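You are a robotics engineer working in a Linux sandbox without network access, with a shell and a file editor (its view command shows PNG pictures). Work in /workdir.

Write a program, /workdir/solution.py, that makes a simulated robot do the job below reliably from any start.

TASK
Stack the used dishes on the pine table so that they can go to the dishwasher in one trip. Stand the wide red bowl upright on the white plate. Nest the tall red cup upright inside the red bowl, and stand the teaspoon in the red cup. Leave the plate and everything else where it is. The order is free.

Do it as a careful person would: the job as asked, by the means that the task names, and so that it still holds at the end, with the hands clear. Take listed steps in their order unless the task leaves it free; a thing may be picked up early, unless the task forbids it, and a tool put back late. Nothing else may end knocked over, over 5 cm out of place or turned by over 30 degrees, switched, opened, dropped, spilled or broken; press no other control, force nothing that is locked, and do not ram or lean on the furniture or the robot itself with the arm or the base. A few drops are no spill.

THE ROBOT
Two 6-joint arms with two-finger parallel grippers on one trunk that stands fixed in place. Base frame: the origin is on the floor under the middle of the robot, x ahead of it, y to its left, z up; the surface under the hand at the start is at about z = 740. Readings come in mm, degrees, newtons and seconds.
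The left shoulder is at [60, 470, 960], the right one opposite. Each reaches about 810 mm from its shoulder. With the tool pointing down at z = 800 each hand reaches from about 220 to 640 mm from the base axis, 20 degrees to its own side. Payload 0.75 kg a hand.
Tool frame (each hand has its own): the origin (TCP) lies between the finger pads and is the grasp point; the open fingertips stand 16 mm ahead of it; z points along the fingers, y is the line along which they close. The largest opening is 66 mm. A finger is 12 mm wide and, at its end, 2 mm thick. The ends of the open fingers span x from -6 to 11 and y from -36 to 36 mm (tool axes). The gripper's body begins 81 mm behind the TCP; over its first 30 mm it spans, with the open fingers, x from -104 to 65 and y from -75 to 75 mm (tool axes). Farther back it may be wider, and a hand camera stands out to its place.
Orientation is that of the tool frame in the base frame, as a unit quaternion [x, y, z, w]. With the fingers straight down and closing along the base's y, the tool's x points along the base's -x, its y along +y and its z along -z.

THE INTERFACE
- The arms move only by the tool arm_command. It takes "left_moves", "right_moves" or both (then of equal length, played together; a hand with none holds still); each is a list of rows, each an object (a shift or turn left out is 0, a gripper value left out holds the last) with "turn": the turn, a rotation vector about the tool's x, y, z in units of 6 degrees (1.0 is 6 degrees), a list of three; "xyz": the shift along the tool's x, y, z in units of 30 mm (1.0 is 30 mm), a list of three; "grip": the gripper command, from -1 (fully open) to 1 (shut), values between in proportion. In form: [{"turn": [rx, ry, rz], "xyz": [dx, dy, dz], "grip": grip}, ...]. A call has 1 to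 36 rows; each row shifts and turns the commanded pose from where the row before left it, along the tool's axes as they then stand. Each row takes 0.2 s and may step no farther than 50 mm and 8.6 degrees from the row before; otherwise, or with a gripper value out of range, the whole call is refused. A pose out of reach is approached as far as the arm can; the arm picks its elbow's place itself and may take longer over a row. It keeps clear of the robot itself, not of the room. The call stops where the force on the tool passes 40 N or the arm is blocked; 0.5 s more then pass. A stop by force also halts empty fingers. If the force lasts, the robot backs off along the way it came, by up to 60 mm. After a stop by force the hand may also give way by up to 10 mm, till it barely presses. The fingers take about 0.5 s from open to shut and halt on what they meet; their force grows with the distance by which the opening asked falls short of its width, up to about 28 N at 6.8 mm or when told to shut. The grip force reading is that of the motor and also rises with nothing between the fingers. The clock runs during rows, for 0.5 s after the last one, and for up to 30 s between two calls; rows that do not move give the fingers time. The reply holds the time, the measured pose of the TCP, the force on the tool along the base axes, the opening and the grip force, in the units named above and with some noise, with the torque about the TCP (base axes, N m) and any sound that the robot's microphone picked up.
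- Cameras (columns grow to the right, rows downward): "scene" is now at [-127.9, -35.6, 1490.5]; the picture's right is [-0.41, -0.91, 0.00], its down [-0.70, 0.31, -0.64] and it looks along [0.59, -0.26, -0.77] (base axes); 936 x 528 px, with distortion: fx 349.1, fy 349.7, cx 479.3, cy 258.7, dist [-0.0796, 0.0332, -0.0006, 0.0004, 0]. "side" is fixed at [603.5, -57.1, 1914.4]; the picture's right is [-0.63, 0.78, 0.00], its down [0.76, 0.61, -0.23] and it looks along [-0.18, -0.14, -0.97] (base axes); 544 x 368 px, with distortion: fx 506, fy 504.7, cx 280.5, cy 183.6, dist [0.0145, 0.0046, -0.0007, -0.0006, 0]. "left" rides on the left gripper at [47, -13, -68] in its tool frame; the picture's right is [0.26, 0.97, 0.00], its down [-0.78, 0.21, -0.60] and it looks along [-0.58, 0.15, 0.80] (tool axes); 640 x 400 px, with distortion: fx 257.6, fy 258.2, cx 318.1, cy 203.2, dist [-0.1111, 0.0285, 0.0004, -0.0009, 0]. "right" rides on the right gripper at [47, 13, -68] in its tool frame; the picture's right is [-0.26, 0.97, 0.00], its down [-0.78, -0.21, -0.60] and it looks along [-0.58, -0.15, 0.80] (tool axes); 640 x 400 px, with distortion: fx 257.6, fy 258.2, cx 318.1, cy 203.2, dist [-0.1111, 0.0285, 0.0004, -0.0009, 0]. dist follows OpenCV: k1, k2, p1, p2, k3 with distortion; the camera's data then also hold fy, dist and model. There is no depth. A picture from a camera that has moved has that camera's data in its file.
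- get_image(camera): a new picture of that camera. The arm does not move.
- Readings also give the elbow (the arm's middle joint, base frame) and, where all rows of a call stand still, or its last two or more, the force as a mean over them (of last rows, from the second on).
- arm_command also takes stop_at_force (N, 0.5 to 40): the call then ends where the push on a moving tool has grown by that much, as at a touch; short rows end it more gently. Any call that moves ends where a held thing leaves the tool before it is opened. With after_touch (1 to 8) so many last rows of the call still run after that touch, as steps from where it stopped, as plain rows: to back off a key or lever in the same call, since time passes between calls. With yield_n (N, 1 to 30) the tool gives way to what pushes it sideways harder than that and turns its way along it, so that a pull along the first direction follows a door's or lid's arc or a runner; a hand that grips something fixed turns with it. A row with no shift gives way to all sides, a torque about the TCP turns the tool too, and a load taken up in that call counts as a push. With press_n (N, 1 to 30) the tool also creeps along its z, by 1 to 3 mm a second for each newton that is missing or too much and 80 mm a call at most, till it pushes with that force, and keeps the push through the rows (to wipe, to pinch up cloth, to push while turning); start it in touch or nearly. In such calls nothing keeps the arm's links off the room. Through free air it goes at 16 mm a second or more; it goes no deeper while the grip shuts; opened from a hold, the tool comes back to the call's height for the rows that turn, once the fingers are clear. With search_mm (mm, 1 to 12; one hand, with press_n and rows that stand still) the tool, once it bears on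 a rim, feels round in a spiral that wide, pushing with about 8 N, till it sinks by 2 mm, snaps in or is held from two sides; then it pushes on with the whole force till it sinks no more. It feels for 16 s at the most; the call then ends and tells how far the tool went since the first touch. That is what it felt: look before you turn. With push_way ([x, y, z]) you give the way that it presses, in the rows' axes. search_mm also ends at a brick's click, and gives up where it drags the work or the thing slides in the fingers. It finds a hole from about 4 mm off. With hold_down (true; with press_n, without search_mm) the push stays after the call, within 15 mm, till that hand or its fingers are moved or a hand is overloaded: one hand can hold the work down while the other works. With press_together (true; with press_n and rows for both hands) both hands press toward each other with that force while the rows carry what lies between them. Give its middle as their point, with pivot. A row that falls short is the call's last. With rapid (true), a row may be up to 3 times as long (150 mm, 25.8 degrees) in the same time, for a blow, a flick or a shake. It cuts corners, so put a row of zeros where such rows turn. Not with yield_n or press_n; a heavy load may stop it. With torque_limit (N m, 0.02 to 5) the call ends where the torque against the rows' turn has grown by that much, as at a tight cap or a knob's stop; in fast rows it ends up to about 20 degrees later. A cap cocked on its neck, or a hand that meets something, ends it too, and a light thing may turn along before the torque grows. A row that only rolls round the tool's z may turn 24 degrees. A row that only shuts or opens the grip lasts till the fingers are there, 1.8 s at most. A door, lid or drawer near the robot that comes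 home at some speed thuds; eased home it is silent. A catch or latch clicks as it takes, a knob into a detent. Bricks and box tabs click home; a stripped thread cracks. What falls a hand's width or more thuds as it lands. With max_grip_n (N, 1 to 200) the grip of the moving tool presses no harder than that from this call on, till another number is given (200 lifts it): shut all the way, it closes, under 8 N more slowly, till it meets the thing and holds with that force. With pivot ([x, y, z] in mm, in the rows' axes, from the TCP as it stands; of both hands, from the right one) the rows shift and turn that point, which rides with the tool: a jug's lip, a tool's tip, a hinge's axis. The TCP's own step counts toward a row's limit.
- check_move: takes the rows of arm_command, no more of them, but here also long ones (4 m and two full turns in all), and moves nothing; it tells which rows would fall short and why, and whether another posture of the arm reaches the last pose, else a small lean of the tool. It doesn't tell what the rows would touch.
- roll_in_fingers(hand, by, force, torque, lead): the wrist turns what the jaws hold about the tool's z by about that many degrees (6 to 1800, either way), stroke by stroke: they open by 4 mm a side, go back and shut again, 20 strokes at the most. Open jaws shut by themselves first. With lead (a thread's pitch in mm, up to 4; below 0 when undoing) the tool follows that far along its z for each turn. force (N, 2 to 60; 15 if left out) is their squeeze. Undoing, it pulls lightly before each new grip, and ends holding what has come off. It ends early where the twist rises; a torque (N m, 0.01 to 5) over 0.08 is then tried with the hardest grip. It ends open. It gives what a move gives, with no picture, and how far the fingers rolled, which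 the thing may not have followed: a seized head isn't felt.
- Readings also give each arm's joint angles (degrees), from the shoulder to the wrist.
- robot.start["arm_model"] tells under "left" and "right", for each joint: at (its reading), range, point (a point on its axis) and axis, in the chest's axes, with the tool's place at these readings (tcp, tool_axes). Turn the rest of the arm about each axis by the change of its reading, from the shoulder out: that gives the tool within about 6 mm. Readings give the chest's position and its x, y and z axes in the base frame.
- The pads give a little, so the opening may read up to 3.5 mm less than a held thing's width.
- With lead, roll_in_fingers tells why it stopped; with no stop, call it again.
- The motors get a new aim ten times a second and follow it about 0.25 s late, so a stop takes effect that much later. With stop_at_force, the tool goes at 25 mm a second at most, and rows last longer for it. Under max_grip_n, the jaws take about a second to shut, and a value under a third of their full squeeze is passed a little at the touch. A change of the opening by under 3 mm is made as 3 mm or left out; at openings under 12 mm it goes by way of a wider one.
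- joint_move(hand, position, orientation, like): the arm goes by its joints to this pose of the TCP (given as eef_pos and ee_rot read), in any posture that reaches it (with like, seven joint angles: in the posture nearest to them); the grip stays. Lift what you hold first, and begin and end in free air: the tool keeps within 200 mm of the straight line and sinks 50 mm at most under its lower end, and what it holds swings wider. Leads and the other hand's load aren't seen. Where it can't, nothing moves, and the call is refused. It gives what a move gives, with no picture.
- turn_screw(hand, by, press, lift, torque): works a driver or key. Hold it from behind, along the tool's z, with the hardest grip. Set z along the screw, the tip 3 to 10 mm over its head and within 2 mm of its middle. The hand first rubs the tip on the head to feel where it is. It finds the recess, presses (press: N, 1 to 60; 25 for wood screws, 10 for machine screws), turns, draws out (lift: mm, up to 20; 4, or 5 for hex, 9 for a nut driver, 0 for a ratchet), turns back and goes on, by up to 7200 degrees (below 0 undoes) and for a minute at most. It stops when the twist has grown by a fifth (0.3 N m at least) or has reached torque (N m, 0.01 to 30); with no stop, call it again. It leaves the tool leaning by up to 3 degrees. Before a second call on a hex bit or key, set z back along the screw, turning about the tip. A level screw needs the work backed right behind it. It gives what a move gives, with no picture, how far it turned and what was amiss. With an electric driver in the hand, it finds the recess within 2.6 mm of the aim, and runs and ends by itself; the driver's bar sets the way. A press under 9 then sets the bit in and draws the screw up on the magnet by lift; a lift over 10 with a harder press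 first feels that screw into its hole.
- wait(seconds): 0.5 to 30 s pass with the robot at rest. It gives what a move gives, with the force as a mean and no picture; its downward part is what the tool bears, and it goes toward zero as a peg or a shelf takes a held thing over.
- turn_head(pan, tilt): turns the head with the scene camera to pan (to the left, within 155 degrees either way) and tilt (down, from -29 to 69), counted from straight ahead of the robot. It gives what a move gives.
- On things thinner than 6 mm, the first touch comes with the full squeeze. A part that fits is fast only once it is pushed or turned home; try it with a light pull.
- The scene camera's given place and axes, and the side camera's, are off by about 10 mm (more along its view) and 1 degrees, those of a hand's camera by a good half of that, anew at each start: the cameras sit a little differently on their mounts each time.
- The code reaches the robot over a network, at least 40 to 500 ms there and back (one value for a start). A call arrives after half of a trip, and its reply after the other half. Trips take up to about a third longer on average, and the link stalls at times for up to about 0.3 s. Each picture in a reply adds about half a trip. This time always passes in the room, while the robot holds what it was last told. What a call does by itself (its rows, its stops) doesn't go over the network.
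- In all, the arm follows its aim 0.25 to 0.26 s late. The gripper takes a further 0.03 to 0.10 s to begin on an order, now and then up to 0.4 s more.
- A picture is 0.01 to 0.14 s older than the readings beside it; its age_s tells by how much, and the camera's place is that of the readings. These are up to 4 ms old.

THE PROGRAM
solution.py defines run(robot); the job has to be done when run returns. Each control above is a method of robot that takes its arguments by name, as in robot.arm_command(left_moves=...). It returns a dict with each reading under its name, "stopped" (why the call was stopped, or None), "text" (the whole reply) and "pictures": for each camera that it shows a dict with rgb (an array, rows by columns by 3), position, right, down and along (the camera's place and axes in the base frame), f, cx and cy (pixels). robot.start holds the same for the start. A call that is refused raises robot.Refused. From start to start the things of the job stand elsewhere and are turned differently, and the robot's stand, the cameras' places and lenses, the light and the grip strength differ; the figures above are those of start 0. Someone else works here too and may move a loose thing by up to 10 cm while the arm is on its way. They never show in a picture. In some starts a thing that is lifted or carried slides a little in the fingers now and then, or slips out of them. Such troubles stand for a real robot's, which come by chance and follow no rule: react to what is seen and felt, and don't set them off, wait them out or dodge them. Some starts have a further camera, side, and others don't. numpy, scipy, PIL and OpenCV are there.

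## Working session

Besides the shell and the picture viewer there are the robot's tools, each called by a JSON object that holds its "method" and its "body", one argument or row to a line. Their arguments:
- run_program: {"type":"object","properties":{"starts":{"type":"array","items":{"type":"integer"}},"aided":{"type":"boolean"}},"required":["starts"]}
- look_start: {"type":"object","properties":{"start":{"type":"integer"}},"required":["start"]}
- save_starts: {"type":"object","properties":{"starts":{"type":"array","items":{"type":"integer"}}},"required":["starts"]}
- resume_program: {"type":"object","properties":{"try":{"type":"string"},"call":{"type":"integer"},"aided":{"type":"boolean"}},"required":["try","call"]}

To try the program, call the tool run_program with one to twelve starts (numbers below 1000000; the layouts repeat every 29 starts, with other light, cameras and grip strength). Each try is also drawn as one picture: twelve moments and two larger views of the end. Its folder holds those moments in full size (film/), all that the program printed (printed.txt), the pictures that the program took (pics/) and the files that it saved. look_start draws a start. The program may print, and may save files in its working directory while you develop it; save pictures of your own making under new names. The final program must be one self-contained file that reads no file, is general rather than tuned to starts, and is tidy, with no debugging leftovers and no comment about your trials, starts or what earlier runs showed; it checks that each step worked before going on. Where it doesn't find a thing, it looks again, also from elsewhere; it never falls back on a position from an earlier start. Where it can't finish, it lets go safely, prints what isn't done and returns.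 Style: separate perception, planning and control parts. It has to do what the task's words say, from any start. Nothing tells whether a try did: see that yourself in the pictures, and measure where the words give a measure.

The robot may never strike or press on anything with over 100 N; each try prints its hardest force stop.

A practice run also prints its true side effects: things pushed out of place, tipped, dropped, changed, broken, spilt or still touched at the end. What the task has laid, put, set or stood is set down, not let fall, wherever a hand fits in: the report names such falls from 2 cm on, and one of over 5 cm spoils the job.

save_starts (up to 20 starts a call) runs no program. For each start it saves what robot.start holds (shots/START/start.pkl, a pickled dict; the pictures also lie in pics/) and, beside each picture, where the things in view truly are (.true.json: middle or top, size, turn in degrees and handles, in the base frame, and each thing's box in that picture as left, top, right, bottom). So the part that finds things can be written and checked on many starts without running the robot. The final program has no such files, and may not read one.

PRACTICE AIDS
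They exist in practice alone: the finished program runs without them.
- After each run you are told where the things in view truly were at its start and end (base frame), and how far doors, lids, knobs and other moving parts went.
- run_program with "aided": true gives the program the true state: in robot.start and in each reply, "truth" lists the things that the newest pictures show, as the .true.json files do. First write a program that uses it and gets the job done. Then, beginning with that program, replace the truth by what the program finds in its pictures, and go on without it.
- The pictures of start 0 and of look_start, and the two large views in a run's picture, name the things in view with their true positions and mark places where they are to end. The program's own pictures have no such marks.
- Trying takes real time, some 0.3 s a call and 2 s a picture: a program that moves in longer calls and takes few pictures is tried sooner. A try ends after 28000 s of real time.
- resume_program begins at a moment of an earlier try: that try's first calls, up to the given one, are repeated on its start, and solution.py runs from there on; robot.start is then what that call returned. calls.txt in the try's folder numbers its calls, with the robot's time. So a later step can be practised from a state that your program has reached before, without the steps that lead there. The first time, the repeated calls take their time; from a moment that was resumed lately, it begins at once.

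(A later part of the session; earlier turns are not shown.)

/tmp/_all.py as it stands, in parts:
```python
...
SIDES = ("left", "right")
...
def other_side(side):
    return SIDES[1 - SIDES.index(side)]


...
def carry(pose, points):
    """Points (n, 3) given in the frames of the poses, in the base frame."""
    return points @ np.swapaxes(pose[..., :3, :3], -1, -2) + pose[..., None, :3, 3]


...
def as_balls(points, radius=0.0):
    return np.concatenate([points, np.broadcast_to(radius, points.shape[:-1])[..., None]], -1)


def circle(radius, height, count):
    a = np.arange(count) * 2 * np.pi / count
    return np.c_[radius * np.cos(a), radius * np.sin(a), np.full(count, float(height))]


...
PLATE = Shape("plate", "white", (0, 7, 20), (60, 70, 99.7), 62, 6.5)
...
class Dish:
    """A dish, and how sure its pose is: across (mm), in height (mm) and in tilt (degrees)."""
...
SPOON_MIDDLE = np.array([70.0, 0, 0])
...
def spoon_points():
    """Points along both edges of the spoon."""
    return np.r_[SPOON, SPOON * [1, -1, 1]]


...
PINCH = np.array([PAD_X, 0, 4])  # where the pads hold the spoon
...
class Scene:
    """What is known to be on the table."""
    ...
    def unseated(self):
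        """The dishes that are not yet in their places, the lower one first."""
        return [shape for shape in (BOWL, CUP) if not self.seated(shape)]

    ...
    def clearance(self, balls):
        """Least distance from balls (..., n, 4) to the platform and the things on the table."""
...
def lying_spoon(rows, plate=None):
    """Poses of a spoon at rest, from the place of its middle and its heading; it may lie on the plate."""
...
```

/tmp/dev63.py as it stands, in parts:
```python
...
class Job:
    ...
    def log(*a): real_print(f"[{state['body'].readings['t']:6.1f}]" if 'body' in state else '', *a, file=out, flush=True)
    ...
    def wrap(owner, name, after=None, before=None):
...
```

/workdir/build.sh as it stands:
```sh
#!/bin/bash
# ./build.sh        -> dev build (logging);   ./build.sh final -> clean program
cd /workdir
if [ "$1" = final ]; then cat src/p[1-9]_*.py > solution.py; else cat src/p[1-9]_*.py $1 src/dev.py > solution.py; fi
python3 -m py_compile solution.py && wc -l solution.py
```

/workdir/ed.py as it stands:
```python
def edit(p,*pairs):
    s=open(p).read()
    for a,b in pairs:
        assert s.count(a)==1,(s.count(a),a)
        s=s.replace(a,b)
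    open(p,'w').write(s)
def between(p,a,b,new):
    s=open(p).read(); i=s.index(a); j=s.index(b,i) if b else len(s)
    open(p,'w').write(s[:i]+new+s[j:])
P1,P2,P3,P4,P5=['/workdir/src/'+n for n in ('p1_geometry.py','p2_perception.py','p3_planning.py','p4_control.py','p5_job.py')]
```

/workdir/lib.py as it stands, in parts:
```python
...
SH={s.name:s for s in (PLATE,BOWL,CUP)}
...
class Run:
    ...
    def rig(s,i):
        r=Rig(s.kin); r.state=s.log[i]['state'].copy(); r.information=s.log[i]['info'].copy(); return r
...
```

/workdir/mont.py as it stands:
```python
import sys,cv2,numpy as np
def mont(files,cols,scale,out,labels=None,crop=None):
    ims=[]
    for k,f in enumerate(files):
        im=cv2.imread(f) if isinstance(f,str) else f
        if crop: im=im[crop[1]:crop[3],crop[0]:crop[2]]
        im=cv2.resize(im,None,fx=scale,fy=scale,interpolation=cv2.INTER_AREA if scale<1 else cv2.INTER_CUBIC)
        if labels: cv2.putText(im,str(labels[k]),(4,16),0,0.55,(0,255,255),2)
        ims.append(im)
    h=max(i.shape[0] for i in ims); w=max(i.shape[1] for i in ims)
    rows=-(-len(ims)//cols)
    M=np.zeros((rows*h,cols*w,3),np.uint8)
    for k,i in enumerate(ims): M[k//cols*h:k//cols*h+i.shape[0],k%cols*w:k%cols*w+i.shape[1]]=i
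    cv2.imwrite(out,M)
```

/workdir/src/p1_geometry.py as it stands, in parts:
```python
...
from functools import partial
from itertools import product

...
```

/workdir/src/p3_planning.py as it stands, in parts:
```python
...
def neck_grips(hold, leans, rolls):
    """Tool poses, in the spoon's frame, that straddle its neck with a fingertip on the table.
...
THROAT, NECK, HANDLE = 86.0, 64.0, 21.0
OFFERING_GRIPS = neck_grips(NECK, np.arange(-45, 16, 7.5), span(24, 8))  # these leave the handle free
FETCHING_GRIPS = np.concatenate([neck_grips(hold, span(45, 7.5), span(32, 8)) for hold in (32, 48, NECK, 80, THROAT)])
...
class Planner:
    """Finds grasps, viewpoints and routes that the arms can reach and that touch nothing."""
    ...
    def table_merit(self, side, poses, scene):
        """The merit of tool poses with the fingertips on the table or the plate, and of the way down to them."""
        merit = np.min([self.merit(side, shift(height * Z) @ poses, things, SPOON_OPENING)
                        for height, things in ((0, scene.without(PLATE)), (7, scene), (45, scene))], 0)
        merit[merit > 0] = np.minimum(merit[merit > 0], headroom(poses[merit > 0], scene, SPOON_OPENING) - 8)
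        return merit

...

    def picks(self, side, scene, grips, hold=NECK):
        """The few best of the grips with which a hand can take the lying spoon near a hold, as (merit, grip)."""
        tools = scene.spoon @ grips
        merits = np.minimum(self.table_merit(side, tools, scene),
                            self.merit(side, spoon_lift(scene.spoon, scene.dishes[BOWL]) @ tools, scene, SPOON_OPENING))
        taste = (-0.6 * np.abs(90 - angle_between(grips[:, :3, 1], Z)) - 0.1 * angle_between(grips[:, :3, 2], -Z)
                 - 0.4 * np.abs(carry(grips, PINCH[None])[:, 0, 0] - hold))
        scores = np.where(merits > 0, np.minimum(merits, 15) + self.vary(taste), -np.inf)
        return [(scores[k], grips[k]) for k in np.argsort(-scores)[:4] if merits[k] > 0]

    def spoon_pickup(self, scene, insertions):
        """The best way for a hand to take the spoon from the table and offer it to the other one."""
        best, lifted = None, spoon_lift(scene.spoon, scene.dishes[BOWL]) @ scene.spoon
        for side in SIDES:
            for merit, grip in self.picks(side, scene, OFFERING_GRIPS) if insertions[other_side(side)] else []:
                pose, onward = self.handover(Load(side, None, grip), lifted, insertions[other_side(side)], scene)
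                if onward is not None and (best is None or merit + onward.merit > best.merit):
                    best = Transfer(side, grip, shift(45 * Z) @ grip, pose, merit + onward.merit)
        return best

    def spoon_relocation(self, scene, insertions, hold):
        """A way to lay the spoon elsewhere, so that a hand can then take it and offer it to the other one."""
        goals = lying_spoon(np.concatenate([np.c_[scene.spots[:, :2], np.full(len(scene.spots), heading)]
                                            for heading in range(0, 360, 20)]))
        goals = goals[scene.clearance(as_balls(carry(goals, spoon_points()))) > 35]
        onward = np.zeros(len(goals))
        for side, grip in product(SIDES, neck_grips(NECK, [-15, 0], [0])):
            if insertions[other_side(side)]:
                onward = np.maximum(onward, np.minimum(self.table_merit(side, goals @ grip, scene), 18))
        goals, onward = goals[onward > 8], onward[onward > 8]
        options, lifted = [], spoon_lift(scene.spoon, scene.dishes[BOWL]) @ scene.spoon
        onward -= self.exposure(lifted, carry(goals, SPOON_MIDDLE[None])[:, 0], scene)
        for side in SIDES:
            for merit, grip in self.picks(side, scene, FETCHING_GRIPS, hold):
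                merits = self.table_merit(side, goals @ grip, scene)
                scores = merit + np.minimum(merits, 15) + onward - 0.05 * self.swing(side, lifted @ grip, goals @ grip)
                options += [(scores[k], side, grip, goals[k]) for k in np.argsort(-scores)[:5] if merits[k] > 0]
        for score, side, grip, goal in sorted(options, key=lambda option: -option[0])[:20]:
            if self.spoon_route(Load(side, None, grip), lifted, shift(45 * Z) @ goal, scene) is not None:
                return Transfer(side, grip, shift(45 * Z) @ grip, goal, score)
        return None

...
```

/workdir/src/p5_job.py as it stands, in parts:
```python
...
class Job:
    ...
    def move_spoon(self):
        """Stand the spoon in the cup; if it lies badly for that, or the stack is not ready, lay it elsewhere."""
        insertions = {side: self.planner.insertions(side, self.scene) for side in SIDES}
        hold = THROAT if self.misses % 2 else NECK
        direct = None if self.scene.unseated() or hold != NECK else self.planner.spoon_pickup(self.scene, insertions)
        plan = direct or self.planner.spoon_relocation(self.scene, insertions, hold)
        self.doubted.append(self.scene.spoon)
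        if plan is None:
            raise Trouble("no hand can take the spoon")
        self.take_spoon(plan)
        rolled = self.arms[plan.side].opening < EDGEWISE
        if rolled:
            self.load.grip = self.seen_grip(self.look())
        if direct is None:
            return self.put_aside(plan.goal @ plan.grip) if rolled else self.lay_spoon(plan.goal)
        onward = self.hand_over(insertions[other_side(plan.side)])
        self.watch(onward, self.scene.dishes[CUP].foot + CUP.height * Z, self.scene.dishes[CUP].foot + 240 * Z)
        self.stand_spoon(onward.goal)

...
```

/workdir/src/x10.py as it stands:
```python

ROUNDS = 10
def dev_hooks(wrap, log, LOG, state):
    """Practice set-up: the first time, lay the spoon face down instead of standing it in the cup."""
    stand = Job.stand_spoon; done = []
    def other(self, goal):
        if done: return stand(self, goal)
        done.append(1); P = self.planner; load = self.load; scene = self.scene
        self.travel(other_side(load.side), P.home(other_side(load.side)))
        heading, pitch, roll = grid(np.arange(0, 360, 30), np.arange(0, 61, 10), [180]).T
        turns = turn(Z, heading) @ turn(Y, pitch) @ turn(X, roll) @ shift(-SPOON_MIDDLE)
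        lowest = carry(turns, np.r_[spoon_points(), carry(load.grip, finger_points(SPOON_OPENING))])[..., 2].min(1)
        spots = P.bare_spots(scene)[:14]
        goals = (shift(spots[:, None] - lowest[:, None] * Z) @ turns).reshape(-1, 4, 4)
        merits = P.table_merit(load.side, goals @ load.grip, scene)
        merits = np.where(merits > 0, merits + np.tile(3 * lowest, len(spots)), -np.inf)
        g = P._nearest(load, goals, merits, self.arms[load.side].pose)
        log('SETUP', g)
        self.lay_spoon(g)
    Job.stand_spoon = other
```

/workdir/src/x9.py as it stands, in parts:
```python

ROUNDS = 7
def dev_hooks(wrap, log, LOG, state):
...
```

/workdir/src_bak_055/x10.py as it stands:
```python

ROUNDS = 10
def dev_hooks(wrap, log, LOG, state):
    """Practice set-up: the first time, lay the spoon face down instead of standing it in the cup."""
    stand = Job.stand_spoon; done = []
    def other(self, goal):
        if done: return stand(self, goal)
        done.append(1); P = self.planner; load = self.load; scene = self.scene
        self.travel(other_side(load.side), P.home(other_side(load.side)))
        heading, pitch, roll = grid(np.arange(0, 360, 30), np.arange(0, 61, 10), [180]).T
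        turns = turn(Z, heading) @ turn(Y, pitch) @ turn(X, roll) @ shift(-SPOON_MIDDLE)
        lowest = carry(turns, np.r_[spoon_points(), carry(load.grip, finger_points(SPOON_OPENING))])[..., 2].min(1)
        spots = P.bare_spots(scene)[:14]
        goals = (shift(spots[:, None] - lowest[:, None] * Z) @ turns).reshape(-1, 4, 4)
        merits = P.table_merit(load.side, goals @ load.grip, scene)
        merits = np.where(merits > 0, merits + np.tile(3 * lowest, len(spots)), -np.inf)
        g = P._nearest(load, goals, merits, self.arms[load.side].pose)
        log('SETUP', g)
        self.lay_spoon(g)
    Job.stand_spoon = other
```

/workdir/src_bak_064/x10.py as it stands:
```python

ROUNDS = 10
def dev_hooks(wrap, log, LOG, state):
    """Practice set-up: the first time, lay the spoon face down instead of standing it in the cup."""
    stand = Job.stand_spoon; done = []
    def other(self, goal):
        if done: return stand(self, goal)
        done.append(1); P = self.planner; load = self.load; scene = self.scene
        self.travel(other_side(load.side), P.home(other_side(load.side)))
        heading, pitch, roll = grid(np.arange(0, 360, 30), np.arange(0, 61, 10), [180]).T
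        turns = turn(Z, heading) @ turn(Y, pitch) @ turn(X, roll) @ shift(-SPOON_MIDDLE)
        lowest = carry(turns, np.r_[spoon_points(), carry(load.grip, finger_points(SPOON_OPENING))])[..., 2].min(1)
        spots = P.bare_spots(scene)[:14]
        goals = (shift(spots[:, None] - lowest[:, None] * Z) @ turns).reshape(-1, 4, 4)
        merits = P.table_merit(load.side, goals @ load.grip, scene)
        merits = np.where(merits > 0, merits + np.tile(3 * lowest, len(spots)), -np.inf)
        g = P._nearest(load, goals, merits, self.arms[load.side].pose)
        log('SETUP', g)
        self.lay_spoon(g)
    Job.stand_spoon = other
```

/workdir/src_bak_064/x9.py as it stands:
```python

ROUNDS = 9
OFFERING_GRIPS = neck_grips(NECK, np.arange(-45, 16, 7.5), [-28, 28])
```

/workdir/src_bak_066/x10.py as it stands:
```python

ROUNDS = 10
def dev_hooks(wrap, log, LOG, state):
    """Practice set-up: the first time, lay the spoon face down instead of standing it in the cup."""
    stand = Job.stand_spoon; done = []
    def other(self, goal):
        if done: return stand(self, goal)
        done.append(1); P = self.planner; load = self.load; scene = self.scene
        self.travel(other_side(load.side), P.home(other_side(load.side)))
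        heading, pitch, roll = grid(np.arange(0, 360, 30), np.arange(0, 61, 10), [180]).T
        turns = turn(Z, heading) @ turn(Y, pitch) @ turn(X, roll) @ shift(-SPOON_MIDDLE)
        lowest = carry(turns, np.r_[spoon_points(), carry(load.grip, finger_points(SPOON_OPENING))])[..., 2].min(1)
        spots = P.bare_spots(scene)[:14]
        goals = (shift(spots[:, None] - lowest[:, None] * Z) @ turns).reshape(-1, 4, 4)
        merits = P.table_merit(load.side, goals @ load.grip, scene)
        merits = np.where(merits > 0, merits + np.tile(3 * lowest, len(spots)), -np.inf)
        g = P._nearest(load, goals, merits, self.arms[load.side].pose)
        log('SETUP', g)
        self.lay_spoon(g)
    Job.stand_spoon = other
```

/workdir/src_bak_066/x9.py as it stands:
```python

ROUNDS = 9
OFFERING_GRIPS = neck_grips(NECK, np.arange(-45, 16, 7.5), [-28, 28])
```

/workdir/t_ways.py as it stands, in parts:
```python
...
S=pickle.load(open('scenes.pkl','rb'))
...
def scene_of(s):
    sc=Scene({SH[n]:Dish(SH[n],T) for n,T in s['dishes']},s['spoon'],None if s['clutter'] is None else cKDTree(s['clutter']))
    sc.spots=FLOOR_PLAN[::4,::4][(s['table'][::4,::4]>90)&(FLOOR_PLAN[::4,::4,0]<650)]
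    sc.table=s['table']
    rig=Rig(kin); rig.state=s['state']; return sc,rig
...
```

{"method": "resume_program", "body": {
  "try": "runs/066_start5001",
  "call": 152
}}

```text
start 5001: the program ran to its end; ended at 354 s after 91 calls; force stops 0; side effects: none; picture: runs/070_start5001/film.png
truly, at the start (base frame, mm): red bowl middle [663.0, -194.0, 785.0], turned -97.0 degrees; side plate middle [473.0, 6.0, 750.0], turned 85.0 degrees; red cup middle [354.0, -186.0, 813.0], turned -115.0 degrees; teaspoon middle [588.0, 218.0, 747.0], turned -54.0 degrees
truly, at the end (base frame, mm): red bowl middle [476.0, 11.0, 791.0], turned -92.0 degrees; side plate middle [473.0, 6.0, 750.0], turned 85.0 degrees; red cup middle [476.0, 11.0, 840.0], turned -127.0 degrees; teaspoon middle [486.0, 2.0, 839.0], turned 103.0 degrees
Done: the bowl is on the plate, the cup in the bowl and the spoon in the cup.
```

```bash
cd /workdir && sed -n '/survey/,$p' runs/070_start5001/out.txt | grep -vE "fit |pace" | cut -c1-200 | head -24; cp src/x9.py src/x10.py; cat >> src/x10.py <<'E'
    wrap(Job, '__init__', after=lambda r, s, *a: setattr(s, 'misses', 1))
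E
./build.sh src/x10.py
```

```text
[ 236.2] survey
[ 236.2] other_views
[ 236.2] see_spoon
[ 236.2]    spoon ['s9', 'l10', 'r11'] 0.62 [541.9 257.7 747. ] yaw -28 z 742
[ 236.2] seek_spoon
[ 236.2] other_views
[ 236.2] move_spoon
[ 236.2] take_spoon
[ 245.1]    spoon ['l12'] 0.54 [538.9 263.2 747. ] yaw -31 z 742
[ 246.7]    left grip 40 -> 40.1 0.0 [536.2 261.4 805.1] F [-14.1, 7.2, 3.6]
[ 249.1]    spoon ['l13'] 0.52 [531.9 267.7 747. ] yaw -30 z 742
[ 250.6]    left grip 26.0 -> 26.0 0.0 [536.4 265.  771.7] F [3.1, -2.4, 5.4]
[ 258.1]    touch [533.2 268.  758.9] [-6.6, 2.7, 5.8] tips 741.0
[ 260.4]    left grip 0 -> 5.3 26.2 [533.2 268.  758.9] F [2.5, -0.9, -0.1]
[ 262.0] hand_over
[ 262.0] carry_spoon
[ 262.0]    PATH spoon inside 0 [(536, 266, 786, 0), (534, 249, 868, 10), (523, 194, 914, 56), (510, 146, 962, 77), (488, 87, 975, 105), (457, 26, 991, 119), (423, -24, 966, 125), (371, -83, 948, 125)
[ 274.4]    right grip 40.0 -> 39.5 0.1 [ 316.6 -434.4 1088.9] F [-1.4, 1.2, -0.9]
[ 277.5]    held ['s14', 'l15', 'r16'] 0.98 [ 331.6 -118.6  870.6] yaw -155 z 820 change [ 0.  -4.5 -0.5] hold [65.  -0.  19.6]
[ 277.5]    held ['s14', 'l15', 'r16'] 0.81 [ 329.4 -118.4  871.7] yaw -165 z 828 change [0. 0. 0.] hold [67.1  0.5 -4.3]
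[ 287.8]    right grip 0 -> 1.7 26.0 [ 368.8 -103.9  907.7] F [5.3, 2.7, 5.2]
[ 288.9]    left grip 40.0 -> 40.1 0.1 [ 317.9 -111.8  877.1] F [-0.2, 3.5, 2.7]
[ 295.3]    held ['s17', 'l18', 'r19'] 1.24 [ 330.2 -117.7  867.6] yaw -155 z 817 change [ 0.  -0.  -0.5] hold [20.3  0.5  2.8]
[ 295.3]    held ['s17', 'l18', 'r19'] 1.08 [ 333.3 -116.3  871.2] yaw -164 z 824 change [-0.  -0.   0.5] hold [25.3 -0.5  2.8]
2363 solution.py
```

{"method": "resume_program", "body": {
  "try": "runs/066_start5001",
  "call": 152
}}

```text
start 5001: the program ran to its end; ended at 662 s after 290 calls; force stops 0; side effects: none; picture: runs/071_start5001/film.png
truly, at the start (base frame, mm): red bowl middle [663.0, -194.0, 785.0], turned -97.0 degrees; side plate middle [473.0, 6.0, 750.0], turned 85.0 degrees; red cup middle [354.0, -186.0, 813.0], turned -115.0 degrees; teaspoon middle [588.0, 218.0, 747.0], turned -54.0 degrees
truly, at the end (base frame, mm): red bowl middle [478.0, 11.0, 791.0], turned -89.0 degrees; side plate middle [473.0, 6.0, 750.0], turned 85.0 degrees; red cup middle [477.0, 11.0, 840.0], turned -128.0 degrees; teaspoon middle [531.0, 164.0, 747.0], turned -61.0 degrees
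Trying again: no hand can take the spoon
Trying again: the spoon does not lie as it seemed to
Trying again: no hand can take the spoon
Not done: standing the spoon in the cup.
```

{"method": "run_program", "body": {
  "starts": [5000,5005,5007,5008]
}}

```text
start 5000: the program ran to its end; ended at 260 s after 206 calls; force stops 0; side effects: none; picture: runs/072_start5000/film.png
truly, at the start (base frame, mm): red bowl middle [650.0, -112.0, 785.0], turned 95.0 degrees; side plate middle [324.0, -283.0, 750.0], turned -180.0 degrees; red cup middle [570.0, -362.0, 813.0], turned -178.0 degrees; teaspoon middle [484.0, 59.0, 747.0], turned 106.0 degrees
truly, at the end (base frame, mm): red bowl middle [326.0, -281.0, 791.0], turned 139.0 degrees; side plate middle [324.0, -283.0, 750.0], turned -180.0 degrees; red cup middle [326.0, -281.0, 840.0], turned -178.0 degrees; teaspoon middle [322.0, -280.0, 840.0], turned -28.0 degrees
Trying again: the spoon does not lie as it seemed to
Done: the bowl is on the plate, the cup in the bowl and the spoon in the cup.

start 5005: the program ran to its end; ended at 322 s after 212 calls; force stops 0; side effects: none; picture: runs/072_start5005/film.png
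truly, at the start (base frame, mm): red bowl middle [548.0, 65.0, 785.0], turned -91.0 degrees; side plate middle [324.0, -196.0, 750.0], turned -99.0 degrees; red cup middle [611.0, -190.0, 813.0], turned 166.0 degrees; teaspoon middle [312.0, 53.0, 747.0], turned -135.0 degrees
truly, at the end (base frame, mm): red bowl middle [327.0, -201.0, 791.0], turned -89.0 degrees; side plate middle [324.0, -196.0, 750.0], turned -99.0 degrees; red cup middle [327.0, -201.0, 840.0], turned 169.0 degrees; teaspoon middle [328.0, -218.0, 839.0], turned 66.0 degrees
Done: the bowl is on the plate, the cup in the bowl and the spoon in the cup.

start 5007: the program ran to its end; ended at 319 s after 198 calls; force stops 0; side effects: none; picture: runs/072_start5007/film.png
truly, at the start (base frame, mm): red bowl middle [582.0, 22.0, 785.0], turned -4.0 degrees; side plate middle [326.0, -108.0, 750.0], turned -103.0 degrees; red cup middle [509.0, -256.0, 813.0], turned 84.0 degrees; teaspoon middle [305.0, 106.0, 747.0], turned 33.0 degrees
truly, at the end (base frame, mm): red bowl middle [328.0, -111.0, 791.0], turned -6.0 degrees; side plate middle [326.0, -108.0, 750.0], turned -103.0 degrees; red cup middle [329.0, -111.0, 840.0], turned 81.0 degrees; teaspoon middle [326.0, -126.0, 839.0], turned 58.0 degrees
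Done: the bowl is on the plate, the cup in the bowl and the spoon in the cup.

start 5008: the program ran to its end; ended at 301 s after 216 calls; force stops 0; side effects: none; picture: runs/072_start5008/film.png
truly, at the start (base frame, mm): red bowl middle [571.0, 42.0, 785.0], turned -9.0 degrees; side plate middle [370.0, 48.0, 750.0], turned 180.0 degrees; red cup middle [497.0, -130.0, 813.0], turned -37.0 degrees; teaspoon middle [294.0, 286.0, 747.0], turned 110.0 degrees
truly, at the end (base frame, mm): red bowl middle [373.0, 45.0, 791.0], turned -13.0 degrees; side plate middle [370.0, 48.0, 750.0], turned 180.0 degrees; red cup middle [373.0, 45.0, 839.0], turned -35.0 degrees; teaspoon middle [378.0, 34.0, 838.0], turned 76.0 degrees
Done: the bowl is on the plate, the cup in the bowl and the spoon in the cup.
```

```bash
cd /workdir && sed -n '/survey/,$p' runs/071_start5001/out.txt | grep -vE "fit |pace|other_views|see_stack|see_spoon" | cut -c1-260 | head -110; for d in runs/072*; do echo == $d; sed -n '/move_spoon/,$p' $d/out.txt | grep -E "grip 0|spoon \[|TROUBLE|lay_spoon|put_aside|touch" | cut -c1-150 | head -14; done
```

```text
[ 236.1] survey
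[ 236.1]    spoon ['s9', 'l10', 'r11'] 0.62 [539.9 256.  747. ] yaw -28 z 742
[ 236.1] seek_spoon
[ 236.1] move_spoon
[ 236.1] TROUBLE no hand can take the spoon
[ 236.1] PRINT Trying again: no hand can take the spoon
[ 236.1] withdraw
[ 236.1] next_step
[ 236.1] survey
[ 236.1]    spoon ['s12', 'l13', 'r14'] 0.55 [441.9 -10.3 757.1] yaw -101 z 750
[ 236.1] spoon_stands
[ 254.4]    within ['l16'] 0.0 off axis 10
[ 264.5]    within ['r18'] 0.0 off axis 8
[ 264.5]    spoon ['s12', 'l13', 'r14', 'l16', 'r18'] 0.80 [623.1 212.5 747. ] yaw 154 z 742
[ 264.5] seek_spoon
[ 264.5] move_spoon
[ 264.5] take_spoon
[ 274.5]    spoon ['l19'] 0.25 [623.1 216.  747. ] yaw 155 z 742
[ 274.5] TROUBLE the spoon does not lie as it seemed to
[ 274.5] PRINT Trying again: the spoon does not lie as it seemed to
[ 274.5] withdraw
[ 278.7] next_step
[ 278.7] survey
[ 278.7]    spoon ['s20', 'l21', 'r22'] 0.54 [441.9 -10.1 757.2] yaw -101 z 750
[ 278.7] spoon_stands
[ 290.2]    within ['l24'] 0.0 off axis 9
[ 299.8]    within ['r26'] 0.0 off axis 9
[ 299.8]    spoon ['s20', 'l21', 'r22', 'l24', 'r26'] 0.74 [538.7 256.  747. ] yaw -28 z 742
[ 299.8] seek_spoon
[ 310.5]    spoon ['s20', 'l21', 'r22', 'l24', 'r26', 'l27'] 0.80 [614.6 203.3 747. ] yaw 137 z 742
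[ 321.7]    spoon ['s20', 'l21', 'r22', 'l24', 'r26', 'l27', 'r28'] 0.82 [615.4 204.1 747. ] yaw 138 z 742
[ 332.9]    spoon ['s20', 'l21', 'r22', 'l24', 'r26', 'l27', 'r28', 'l29'] 0.85 [615.4 204.1 747. ] yaw 138 z 742
[ 345.7]    spoon ['s20', 'l21', 'r22', 'l24', 'r26', 'l27', 'r28', 'l29', 'r30'] 1.05 [432.7  17.6 758.8] yaw -81 z 754
[ 345.7] move_spoon
[ 345.7] TROUBLE no hand can take the spoon
[ 345.7] PRINT Trying again: no hand can take the spoon
[ 345.7] withdraw
[ 345.7] next_step
[ 345.7] survey
[ 345.7]    spoon ['s31', 'l32', 'r33'] 0.51 [439.1 -15.6 759.4] yaw 72 z 755
[ 345.7] spoon_stands
[ 367.4]    within ['l35'] 0.0 off axis 9
[ 377.1]    within ['r37'] 0.0 off axis 8
[ 377.1]    spoon ['s31', 'l32', 'r33', 'l35', 'r37'] 0.71 [537.7 256.5 747. ] yaw -28 z 742
[ 377.1] unstack
[ 377.1] move_aside cup
[ 377.1] watch
[ 388.0] take_dish cup
[ 395.6]    right grip 36.0 -> 35.5 0.0 [447.6   1.2 974.1] F [-11.9, -12.6, -2.1]
[ 404.5]    right grip 0 -> 6.5 26.1 [447.2   3.9 898.6] F [-13.2, -12.0, 0.5]
[ 408.8] stand_dish
[ 408.8] carry_dish
[ 408.8]    PATH cup inside 151 [(483, 10, 782, 151), (483, 10, 862, 151), (484, -40, 861, 181), (485, -89, 859, 217), (486, -151, 837, 263), (487, -200, 795, 293), (488, -249, 774, 321), (489, -298, 772, 330), (490, -360, 770, 287)]
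[ 424.0] set_dish_down
[ 426.3]    touch [ 458.8 -363.9  876.8] [1.7, -1.6, 4.4] tips 861.5
[ 426.3] release_dish
[ 428.7]    right grip 36.0 -> 36.1 0.1 [ 459.2 -362.9  876. ] F [1.4, 0.7, 4.8]
[ 432.9] withdraw
[ 440.5]    right grip 66.0 -> 65.9 0.1 [ 315.5 -438.  1082.3] F [9.8, 0.9, 5.2]
[ 443.6] survey
[ 443.6]    spoon ['s51', 'l52', 'r53'] 0.44 [424.8   0.2 758.8] yaw 57 z 754
[ 443.6] move_aside bowl
[ 443.6] watch
[ 453.0] take_dish bowl
[ 458.3]    right grip 44.0 -> 44.1 0.0 [424.7 -72.9 877.5] F [-7.2, -9.1, 1.8]
[ 465.3]    right grip 0 -> 3.2 26.4 [450.3 -36.4 812.9] F [-7.5, -9.7, 2.8]
[ 468.6] stand_dish
[ 468.6] carry_dish
[ 468.6]    PATH bowl inside 153 [(478, 15, 773, 153), (491, 1, 773, 167), (509, -17, 792, 195), (526, -35, 792, 217), (544, -53, 792, 237), (557, -66, 791, 265), (575, -84, 791, 273), (592, -102, 790, 273), (610, -120, 770, 271)]
[ 479.4] set_dish_down
[ 481.7]    touch [ 583.3 -163.1  805.2] [1.0, -0.1, 10.0] tips 789.1
[ 481.7] release_dish
[ 484.1]    right grip 44.0 -> 44.1 0.0 [ 582.2 -163.6  799. ] F [7.3, 4.1, 4.5]
[ 490.5] withdraw
[ 496.1]    right grip 66.0 -> 65.9 0.1 [ 314.7 -437.5 1079.6] F [4.4, 1.1, -2.5]
[ 498.7] survey
[ 498.7]    spoon ['s67', 'l68', 'r69'] 0.57 [536.4 255.2 747. ] yaw -27 z 742
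[ 498.7] withdraw
[ 498.7] next_step
[ 498.7] survey
[ 498.7]    spoon ['s70', 'l71', 'r72'] 0.82 [536.4 255.2 747. ] yaw -27 z 742
[ 498.7] move_dish bowl
[ 498.7] watch
[ 505.6] take_dish bowl
[ 510.9]    right grip 44.0 -> 44.1 0.1 [ 529.1 -158.5  874.3] F [-11.7, -6.0, 2.9]
[ 516.9]    right grip 0 -> 2.7 26.4 [ 563.  -140.1  812.8] F [-16.5, -9.4, 2.1]
[ 520.1] seat_dish bowl
[ 520.1] carry_dish
[ 520.1]    PATH bowl inside 151 [(617, -114, 761, 251), (607, -106, 783, 259), (588, -91, 786, 259), (568, -76, 789, 265), (548, -60, 792, 251), (529, -45, 795, 229), (509, -30, 799, 201), (490, -15, 782, 173), (470, 1, 785, 151)]
[ 531.4] set_dish_down
[ 534.9]    touch [425.5 -28.1 819. ] [2.9, 4.3, 10.7] tips 802.6
[ 534.9] release_dish
[ 537.3]    right grip 44.0 -> 44.5 0.1 [424.  -29.2 814.2] F [3.3, 3.5, 5.5]
[ 543.4] withdraw
[ 549.2]    right grip 66.0 -> 65.9 0.2 [ 315.6 -439.1 1079.9] F [3.9, -1.7, -5.2]
[ 552.2] next_step
[ 552.2] survey
[ 552.2]    spoon ['s89', 'l90', 'r91'] 0.82 [535.5 255.8 747. ] yaw -28 z 742
[ 552.2] move_dish cup
[ 552.2] watch
[ 556.5] take_dish cup
[ 564.4]    right grip 36.0 -> 35.9 0.2 [ 457.6 -354.1  950.2] F [2.9, -1.3, 5.5]
[ 570.7]    right grip 0 -> 5.7 26.1 [ 460.3 -354.8  875.9] F [3.5, -0.8, 6.7]
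[ 573.1] seat_dish cup
[ 573.1] carry_dish
[ 573.1]    PATH cup inside 161 [(493, -360, 759, 287), (491, -324, 769, 319), (489, -275, 782, 330), (486, -227, 796, 330), (483, -179, 809, 293), (481, -131, 842, 259), (478, -83, 876, 223), (475, -34, 869, 189), (473, 2, 859, 161)]
[ 598.2] release_dish
[ 599.3]    right grip 36.0 -> 36.3 0.0 [442.   11.7 905.3] F [-5.5, -4.4, 2.1]
[ 605.6] withdraw
[ 613.0]    right grip 66.0 -> 65.9 0.0 [ 316.6 -437.5 1083.3] F [11.1, 0.3, 3.2]
== runs/072_start5000
[ 134.3]    spoon ['l48'] 0.00 [479.7  59.3 747. ] yaw 110 z 742
[ 134.3] TROUBLE the spoon does not lie as it seemed to
[ 140.6]    spoon ['s49', 'l50', 'r51'] 1.44 [435.6  59.1 747. ] yaw 108 z 742
[ 147.8]    spoon ['l52'] 0.66 [434.3  59.8 747. ] yaw 110 z 742
[ 151.2]    spoon ['l53'] 0.68 [434.3  59.8 747. ] yaw 110 z 742
[ 155.4]    touch [431.7  72.2 759.2] [-4.1, 4.8, 11.3] tips 742.1
[ 157.3]    left grip 0 -> 3.9 32.9 [429.   71.7 759.5] F [-9.2, 8.8, 2.2]
[ 158.9] lay_spoon
[ 164.5]    touch [408.1  92.4 759.4] [-3.1, 2.2, 14.3] tips 742.3
[ 176.8]    spoon ['s54', 'l55', 'r56'] 1.30 [411.5  80.1 747. ] yaw 101 z 742
[ 185.0]    spoon ['l57'] 0.74 [410.8  79.6 747. ] yaw 102 z 742
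[ 188.5]    spoon ['l58'] 0.69 [410.8  80.1 747. ] yaw 102 z 742
[ 193.4]    touch [413.8  69.9 758.7] [-2.1, 3.6, 10.0] tips 741.6
[ 195.4]    left grip 0 -> 5.6 32.7 [412.   68.7 759.6] F [5.3, -5.3, 4.7]
== runs/072_start5005
[ 174.6]    spoon ['l48'] 0.56 [310.6  52.9 747. ] yaw -135 z 742
[ 179.1]    spoon ['l49'] 0.48 [312.9  55.2 747. ] yaw -135 z 742
[ 186.4]    touch [298.1  42.8 758. ] [-0.5, -2.5, 9.1] tips 742.0
[ 188.9]    left grip 0 -> 3.1 33.6 [297.7  44.1 758. ] F [-0.8, 2.5, 2.1]
[ 190.7] lay_spoon
[ 196.1]    touch [313.2  27.  758.2] [1.9, -1.3, 13.6] tips 742.2
[ 209.8]    spoon ['s50', 'l51', 'r52'] 0.93 [326.9  42.4 747. ] yaw -140 z 742
[ 219.5]    spoon ['l53'] 0.55 [326.2  39.1 747. ] yaw -141 z 742
[ 224.0]    spoon ['l54'] 0.50 [324.4  37.9 747. ] yaw -141 z 742
[ 229.1]    touch [327.1  37.7 757.9] [-1.9, 5.7, 9.6] tips 741.7
[ 231.5]    left grip 0 -> 5.0 32.5 [327.2  38.2 757.9] F [-0.7, 1.8, 2.9]
[ 263.1]    right grip 0 -> 1.6 32.8 [307.2  56.5 879.6] F [-3.7, -13.9, 4.5]
[ 312.2]    spoon ['s64', 'l65', 'r66'] 0.38 [233.3 -66.3 755.6] yaw 98 z 746
== runs/072_start5007
[ 172.2]    spoon ['l48'] 0.68 [306.5 105.6 747. ] yaw 32 z 742
[ 175.8]    spoon ['l49'] 0.65 [306.7 105.4 747. ] yaw 33 z 742
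[ 181.3]    touch [323.7 116.5 757.5] [-4.3, 4.8, 11.5] tips 741.5
[ 183.8]    left grip 0 -> 3.1 27.7 [323.3 117.1 757.5] F [-3.0, 3.3, 4.8]
[ 185.7] lay_spoon
[ 192.8]    touch [306.3 132.9 757.5] [0.4, -1.5, 7.8] tips 741.4
[ 207.6]    spoon ['s50', 'l51', 'r52'] 1.09 [292.6 122.  747. ] yaw 40 z 742
[ 220.3]    spoon ['l53'] 0.59 [291.1 119.7 747. ] yaw 41 z 742
[ 225.0]    spoon ['l54'] 0.53 [291.3 120.  747. ] yaw 40 z 742
[ 230.5]    touch [283.5 114.5 758. ] [-4.5, 7.7, 11.0] tips 741.0
[ 233.0]    left grip 0 -> 5.7 28.3 [283.1 114.3 758.3] F [-5.1, 9.4, 1.3]
[ 258.6]    right grip 0 -> 1.6 27.6 [313.3 132.  924.8] F [-1.4, -2.8, 2.2]
[ 307.5]    spoon ['s64', 'l65', 'r66'] 0.42 [ 648.8 -822.4  747. ] yaw 144 z 742
== runs/072_start5008
[ 172.2]    spoon ['l51'] 0.71 [292.5 285.4 747. ] yaw 111 z 742
[ 176.1]    spoon ['l52'] 0.65 [292.7 284.2 747. ] yaw 111 z 742
[ 181.6]    touch [289.6 294.6 757.1] [-9.9, 9.5, 14.2] tips 741.9
[ 183.8]    left grip 0 -> 4.5 22.6 [289.9 294.6 757.3] F [-7.3, 6.7, 0.8]
[ 185.5] lay_spoon
[ 191.9]    touch [283.8 290.6 757.6] [-3.5, 2.9, 5.9] tips 742.4
[ 202.3]    spoon ['s53', 'l54', 'r55'] 1.31 [286.5 282.  747. ] yaw 119 z 742
[ 211.7]    spoon ['l56'] 0.75 [290.5 279.7 747. ] yaw 120 z 742
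[ 215.6]    spoon ['l57'] 0.70 [291.  279.5 747. ] yaw 120 z 742
[ 220.2]    touch [295.7 272.1 757.4] [-8.2, 6.2, 13.8] tips 741.3
[ 222.5]    left grip 0 -> 5.6 23.2 [294.8 273.8 757.4] F [-1.1, 3.1, -0.8]
[ 246.4]    right grip 0 -> 1.8 22.9 [363.1 196.  926.3] F [-6.4, -17.5, 5.8]
[ 291.1]    spoon ['s67', 'l68', 'r69'] 0.43 [ 648.1 -832.8  747. ] yaw 120 z 742
```

```bash
cd /workdir && sed -n '/\[ 613.0\]/,$p' runs/071_start5001/out.txt | grep -vE "fit |pace|other_views|see_stack|see_spoon" | cut -c1-260 | head -24; cat > t_rel.py <<'E'
from lib import *
def logged(name,k=0):
    r=Run(name); i=[i for i,l in enumerate(r.log) if 'scene' in l][k]; l=r.log[i]; s=l['scene']
    sc=Scene({SH[n]:Dish(SH[n],T) for n,T in s['dishes']},s['spoon'],None if s['clutter'] is None else cKDTree(s['clutter']),s['spots'])
    return r,sc,Planner(r.rig(min(i+1,len(r.log)-1))),l
if __name__=='__main__':
    r,scene,self,l=logged('071_start5001')
    insertions={side:self.insertions(side,scene) for side in SIDES}
    print({s:len(v) for s,v in insertions.items()},len(scene.spots))
    goals = lying_spoon(np.concatenate([np.c_[scene.spots[:, :2], np.full(len(scene.spots), heading)] for heading in range(0, 360, 20)]))
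    goals = goals[scene.clearance(as_balls(carry(goals, spoon_points()))) > 35]
    onward = np.zeros(len(goals))
    for side, grip in product(SIDES, neck_grips(NECK, [-15, 0], [0])):
        if insertions[other_side(side)]:
            onward = np.maximum(onward, np.minimum(self.table_merit(side, goals @ grip, scene), 18))
    print(len(goals),(onward>8).sum()); goals=goals[onward>8]
    for hold in (NECK,THROAT):
      for side in SIDES:
        for merit,grip in self.picks(side,scene,FETCHING_GRIPS,hold):
            m=self.table_merit(side,goals@grip,scene)
            print(hold,side,round(merit,1),carry(grip,PINCH[None])[0],grip[:3,2].round(2).tolist(),(m>0).sum())
    print(self.spoon_relocation(scene,insertions,THROAT),self.spoon_relocation(scene,insertions,NECK))
    im=cv2.resize(np.dstack([0*l['table'],(l['table']>0)*70,np.clip(l['votes'][0]*12,0,160)]).astype(np.uint8),None,fx=7,fy=7,interpolation=cv2.INTER_NEAREST)
    px=lambda p:(int((p[1]+800)/10*7+3),int((p[0]-170)/10*7+3))
    for p in scene.clutter.data: cv2.circle(im,px(p),2,(255,0,0),-1)
    for p in scene.spots: cv2.circle(im,px(p),2,(0,255,255),-1)
    for p in carry(scene.spoon,spoon_points()): cv2.circle(im,px(p),1,(255,255,255),-1)
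    cv2.circle(im,px(scene.dishes[PLATE].foot),70,(255,255,255),1)
    cv2.imwrite('v/a.png',im)
E
python3 t_rel.py
```

```text
[ 613.0]    right grip 66.0 -> 65.9 0.0 [ 316.6 -437.5 1083.3] F [11.1, 0.3, 3.2]
[ 615.4] next_step
[ 615.4] survey
[ 615.4]    spoon ['s108', 'l109', 'r110'] 0.82 [534.7 255.5 747. ] yaw -28 z 742
[ 615.4] seek_spoon
[ 615.4] move_spoon
[ 615.4] take_spoon
[ 626.1]    spoon ['l111'] 0.60 [538.5 259.8 747. ] yaw -32 z 742
[ 627.6]    left grip 40 -> 40.1 0.1 [553.1 247.3 806.5] F [-13.1, 7.0, 1.9]
[ 630.1]    spoon ['l112'] 0.54 [538.2 260.  747. ] yaw -32 z 742
[ 631.6]    left grip 26.0 -> 26.0 0.0 [555.  249.3 773.8] F [0.0, 0.5, 5.5]
[ 635.7]    touch [554.4 250.7 757.1] [-2.3, 1.2, 12.8] tips 739.2
[ 638.0]    left grip 0 -> 4.9 26.2 [555.  252.7 756.9] F [0.4, 0.0, 4.2]
[ 639.7] lay_spoon
[ 639.7] carry_spoon
[ 639.7]    PATH spoon inside 0 [(539, 263, 785, 0), (539, 253, 805, 10), (540, 240, 805, 20), (539, 227, 805, 30), (538, 212, 805, 50), (537, 199, 805, 60), (535, 186, 805, 65), (533, 173, 805, 84), (530, 160, 785, 91)]
[ 647.2]    touch [539.6 143.5 759.2] [-15.2, 11.5, 10.3] tips 741.4
[ 649.4]    left grip 26.0 -> 25.6 0.0 [539.2 144.  758.6] F [7.0, -4.7, 3.0]
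[ 655.2] give_up
[ 655.2] withdraw
[ 661.0]    left grip 66.0 -> 65.7 0.1 [ 321.6  424.6 1087.7] F [10.3, -1.4, 4.0]
[ 661.0] PRINT Not done: standing the spoon in the cup.
[ 661.0] real time 887 pictures 116
{'left': 4, 'right': 4} 156
2044 1674
64.0 left 14.9 [64.  0. 12.] [0.0, 0.0, -1.0] 0
64.0 left 14.2 [64.   0.  12.5] [0.13, 0.0, -0.99] 0
64.0 left 13.5 [64.   0.  12.9] [0.26, 0.0, -0.97] 0
64.0 left 9.4 [64.  -0.6 14. ] [0.0, 0.14, -0.99] 0
86.0 left 14.2 [86.   0.  12.5] [0.13, 0.0, -0.99] 0
86.0 left 13.5 [86.   0.  12.9] [0.26, 0.0, -0.97] 0
86.0 left 12.5 [86.  0. 13.] [0.38, 0.0, -0.92] 0
86.0 left 11.8 [80.   0.  12.5] [0.13, 0.0, -0.99] 0
None None
```

View /workdir/v/a.png

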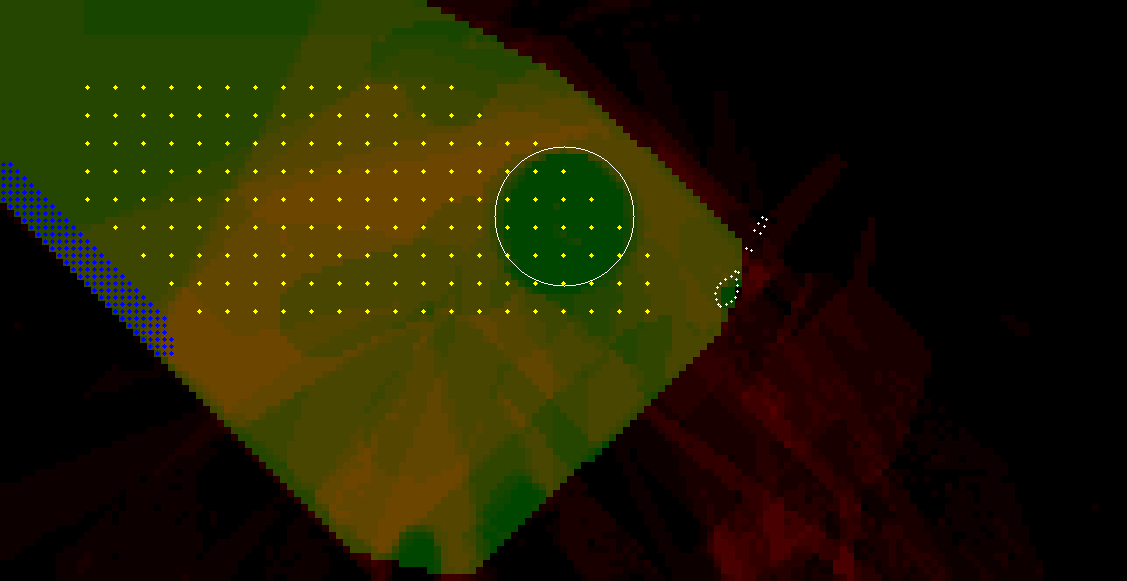

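```bash
cd /workdir && python3 - <<'E'
from ed import *
edit(P1,("from itertools import product","from itertools import islice, product"))
edit(P3,
('''    def picks(self, side, scene, grips, hold=NECK):
        """The few best of the grips with which a hand can take the lying spoon near a hold, as (merit, grip)."""
''','''    def picks(self, side, scene, grips, hold, count):
        """The best of the grips with which a hand can take the lying spoon near a hold, as (merit, grip)."""
'''),
("for k in np.argsort(-scores)[:4] if merits[k] > 0]\n\n    def spoon_pickup","for k in np.argsort(-scores)[:count] if merits[k] > 0]\n\n    def spoon_pickup"),
("self.picks(side, scene, OFFERING_GRIPS) if insertions[other_side(side)] else []:","self.picks(side, scene, OFFERING_GRIPS, NECK, 4 if insertions[other_side(side)] else 0):"),
('''            for merit, grip in self.picks(side, scene, FETCHING_GRIPS, hold):
                merits = self.table_merit(side, goals @ grip, scene)
''','''            picks = ((merit, grip, self.table_merit(side, goals @ grip, scene))
                     for merit, grip in self.picks(side, scene, FETCHING_GRIPS, hold, 30))
            for merit, grip, merits in islice((pick for pick in picks if (pick[2] > 0).any()), 4):
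'''))
edit(P5,
('''        hold = THROAT if self.misses % 2 else NECK
        direct = None if self.scene.unseated() or hold != NECK else self.planner.spoon_pickup(self.scene, insertions)
        plan = direct or self.planner.spoon_relocation(self.scene, insertions, hold)
''','''        by_throat = self.planner.spoon_relocation(self.scene, insertions, THROAT) if self.misses % 2 else None
        direct = None if by_throat or self.scene.unseated() else self.planner.spoon_pickup(self.scene, insertions)
        plan = by_throat or direct or self.planner.spoon_relocation(self.scene, insertions, NECK)
'''))
E
cat > t_rel2.py <<'E'
from t_rel import *
import t_ways
r,scene,p,l=logged('071_start5001')
def go(name,scene,p):
    ins={side:p.insertions(side,scene) for side in SIDES}; t=time.time(); txt=''
    for hold in (NECK,THROAT):
        plan=p.spoon_relocation(scene,ins,hold)
        txt+=' | '+('None' if plan is None else f"{plan.side} hold {carry(plan.grip,PINCH[None])[0,0]:.0f} z {plan.grip[:3,2].round(2).tolist()} to {carry(plan.goal,SPOON_MIDDLE[None])[0,:2]}")
    print(name,txt,f'{time.time()-t:.1f}s',flush=True)
go('overhang',scene,p)
for name in ('044_start171','050_start187','051_start200','068_start5001','050_start185','044_start173'):
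    sc,rig=t_ways.scene_of(t_ways.S[name]); go(name,sc,Planner(rig))
E
python3 t_rel2.py
```

```text
overhang  | left hold 64 z [0.38, 0.0, -0.92] to [ 330. -120.] | left hold 80 z [0.38, 0.13, -0.91] to [ 330. -120.] 7.6s
044_start171  | left hold 64 z [-0.5, -0.35, -0.79] to [ 330. -160.] | left hold 86 z [-0.38, -0.38, -0.84] to [ 330. -160.] 11.7s
050_start187  | left hold 64 z [0.38, 0.0, -0.92] to [530. 160.] | left hold 86 z [0.5, 0.0, -0.87] to [530. 160.] 12.1s
051_start200  | left hold 64 z [-0.38, -0.38, -0.84] to [ 290. -160.] | left hold 86 z [-0.5, -0.24, -0.83] to [ 330. -160.] 8.4s
068_start5001  | left hold 64 z [0.38, 0.0, -0.92] to [530. 160.] | left hold 86 z [0.5, 0.0, -0.87] to [530. 160.] 10.3s
050_start185  | left hold 64 z [0.0, 0.0, -1.0] to [450. 160.] | left hold 86 z [0.0, 0.0, -1.0] to [450. 160.] 15.8s
044_start173  | left hold 64 z [-0.13, -0.14, -0.98] to [290. 320.] | left hold 86 z [-0.13, -0.14, -0.98] to [290. 320.] 33.7s
```

```bash
cd /workdir && ./build.sh src/x10.py && sed -i 's/ROUNDS = 7/ROUNDS = 4/' solution.py
```

```text
2364 solution.py
```

{"method": "resume_program", "body": {
  "try": "runs/066_start5001",
  "call": 152
}}

```text
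start 5001: the program ran to its end; ended at 394 s after 120 calls; force stops 0; side effects: none; picture: runs/073_start5001/film.png
truly, at the start (base frame, mm): red bowl middle [663.0, -194.0, 785.0], turned -97.0 degrees; side plate middle [473.0, 6.0, 750.0], turned 85.0 degrees; red cup middle [354.0, -186.0, 813.0], turned -115.0 degrees; teaspoon middle [588.0, 218.0, 747.0], turned -54.0 degrees
truly, at the end (base frame, mm): red bowl middle [476.0, 11.0, 791.0], turned -92.0 degrees; side plate middle [473.0, 6.0, 750.0], turned 85.0 degrees; red cup middle [474.0, 12.0, 840.0], turned -127.0 degrees; teaspoon middle [480.0, 23.0, 838.0], turned -78.0 degrees
Done: the bowl is on the plate, the cup in the bowl and the spoon in the cup.
```

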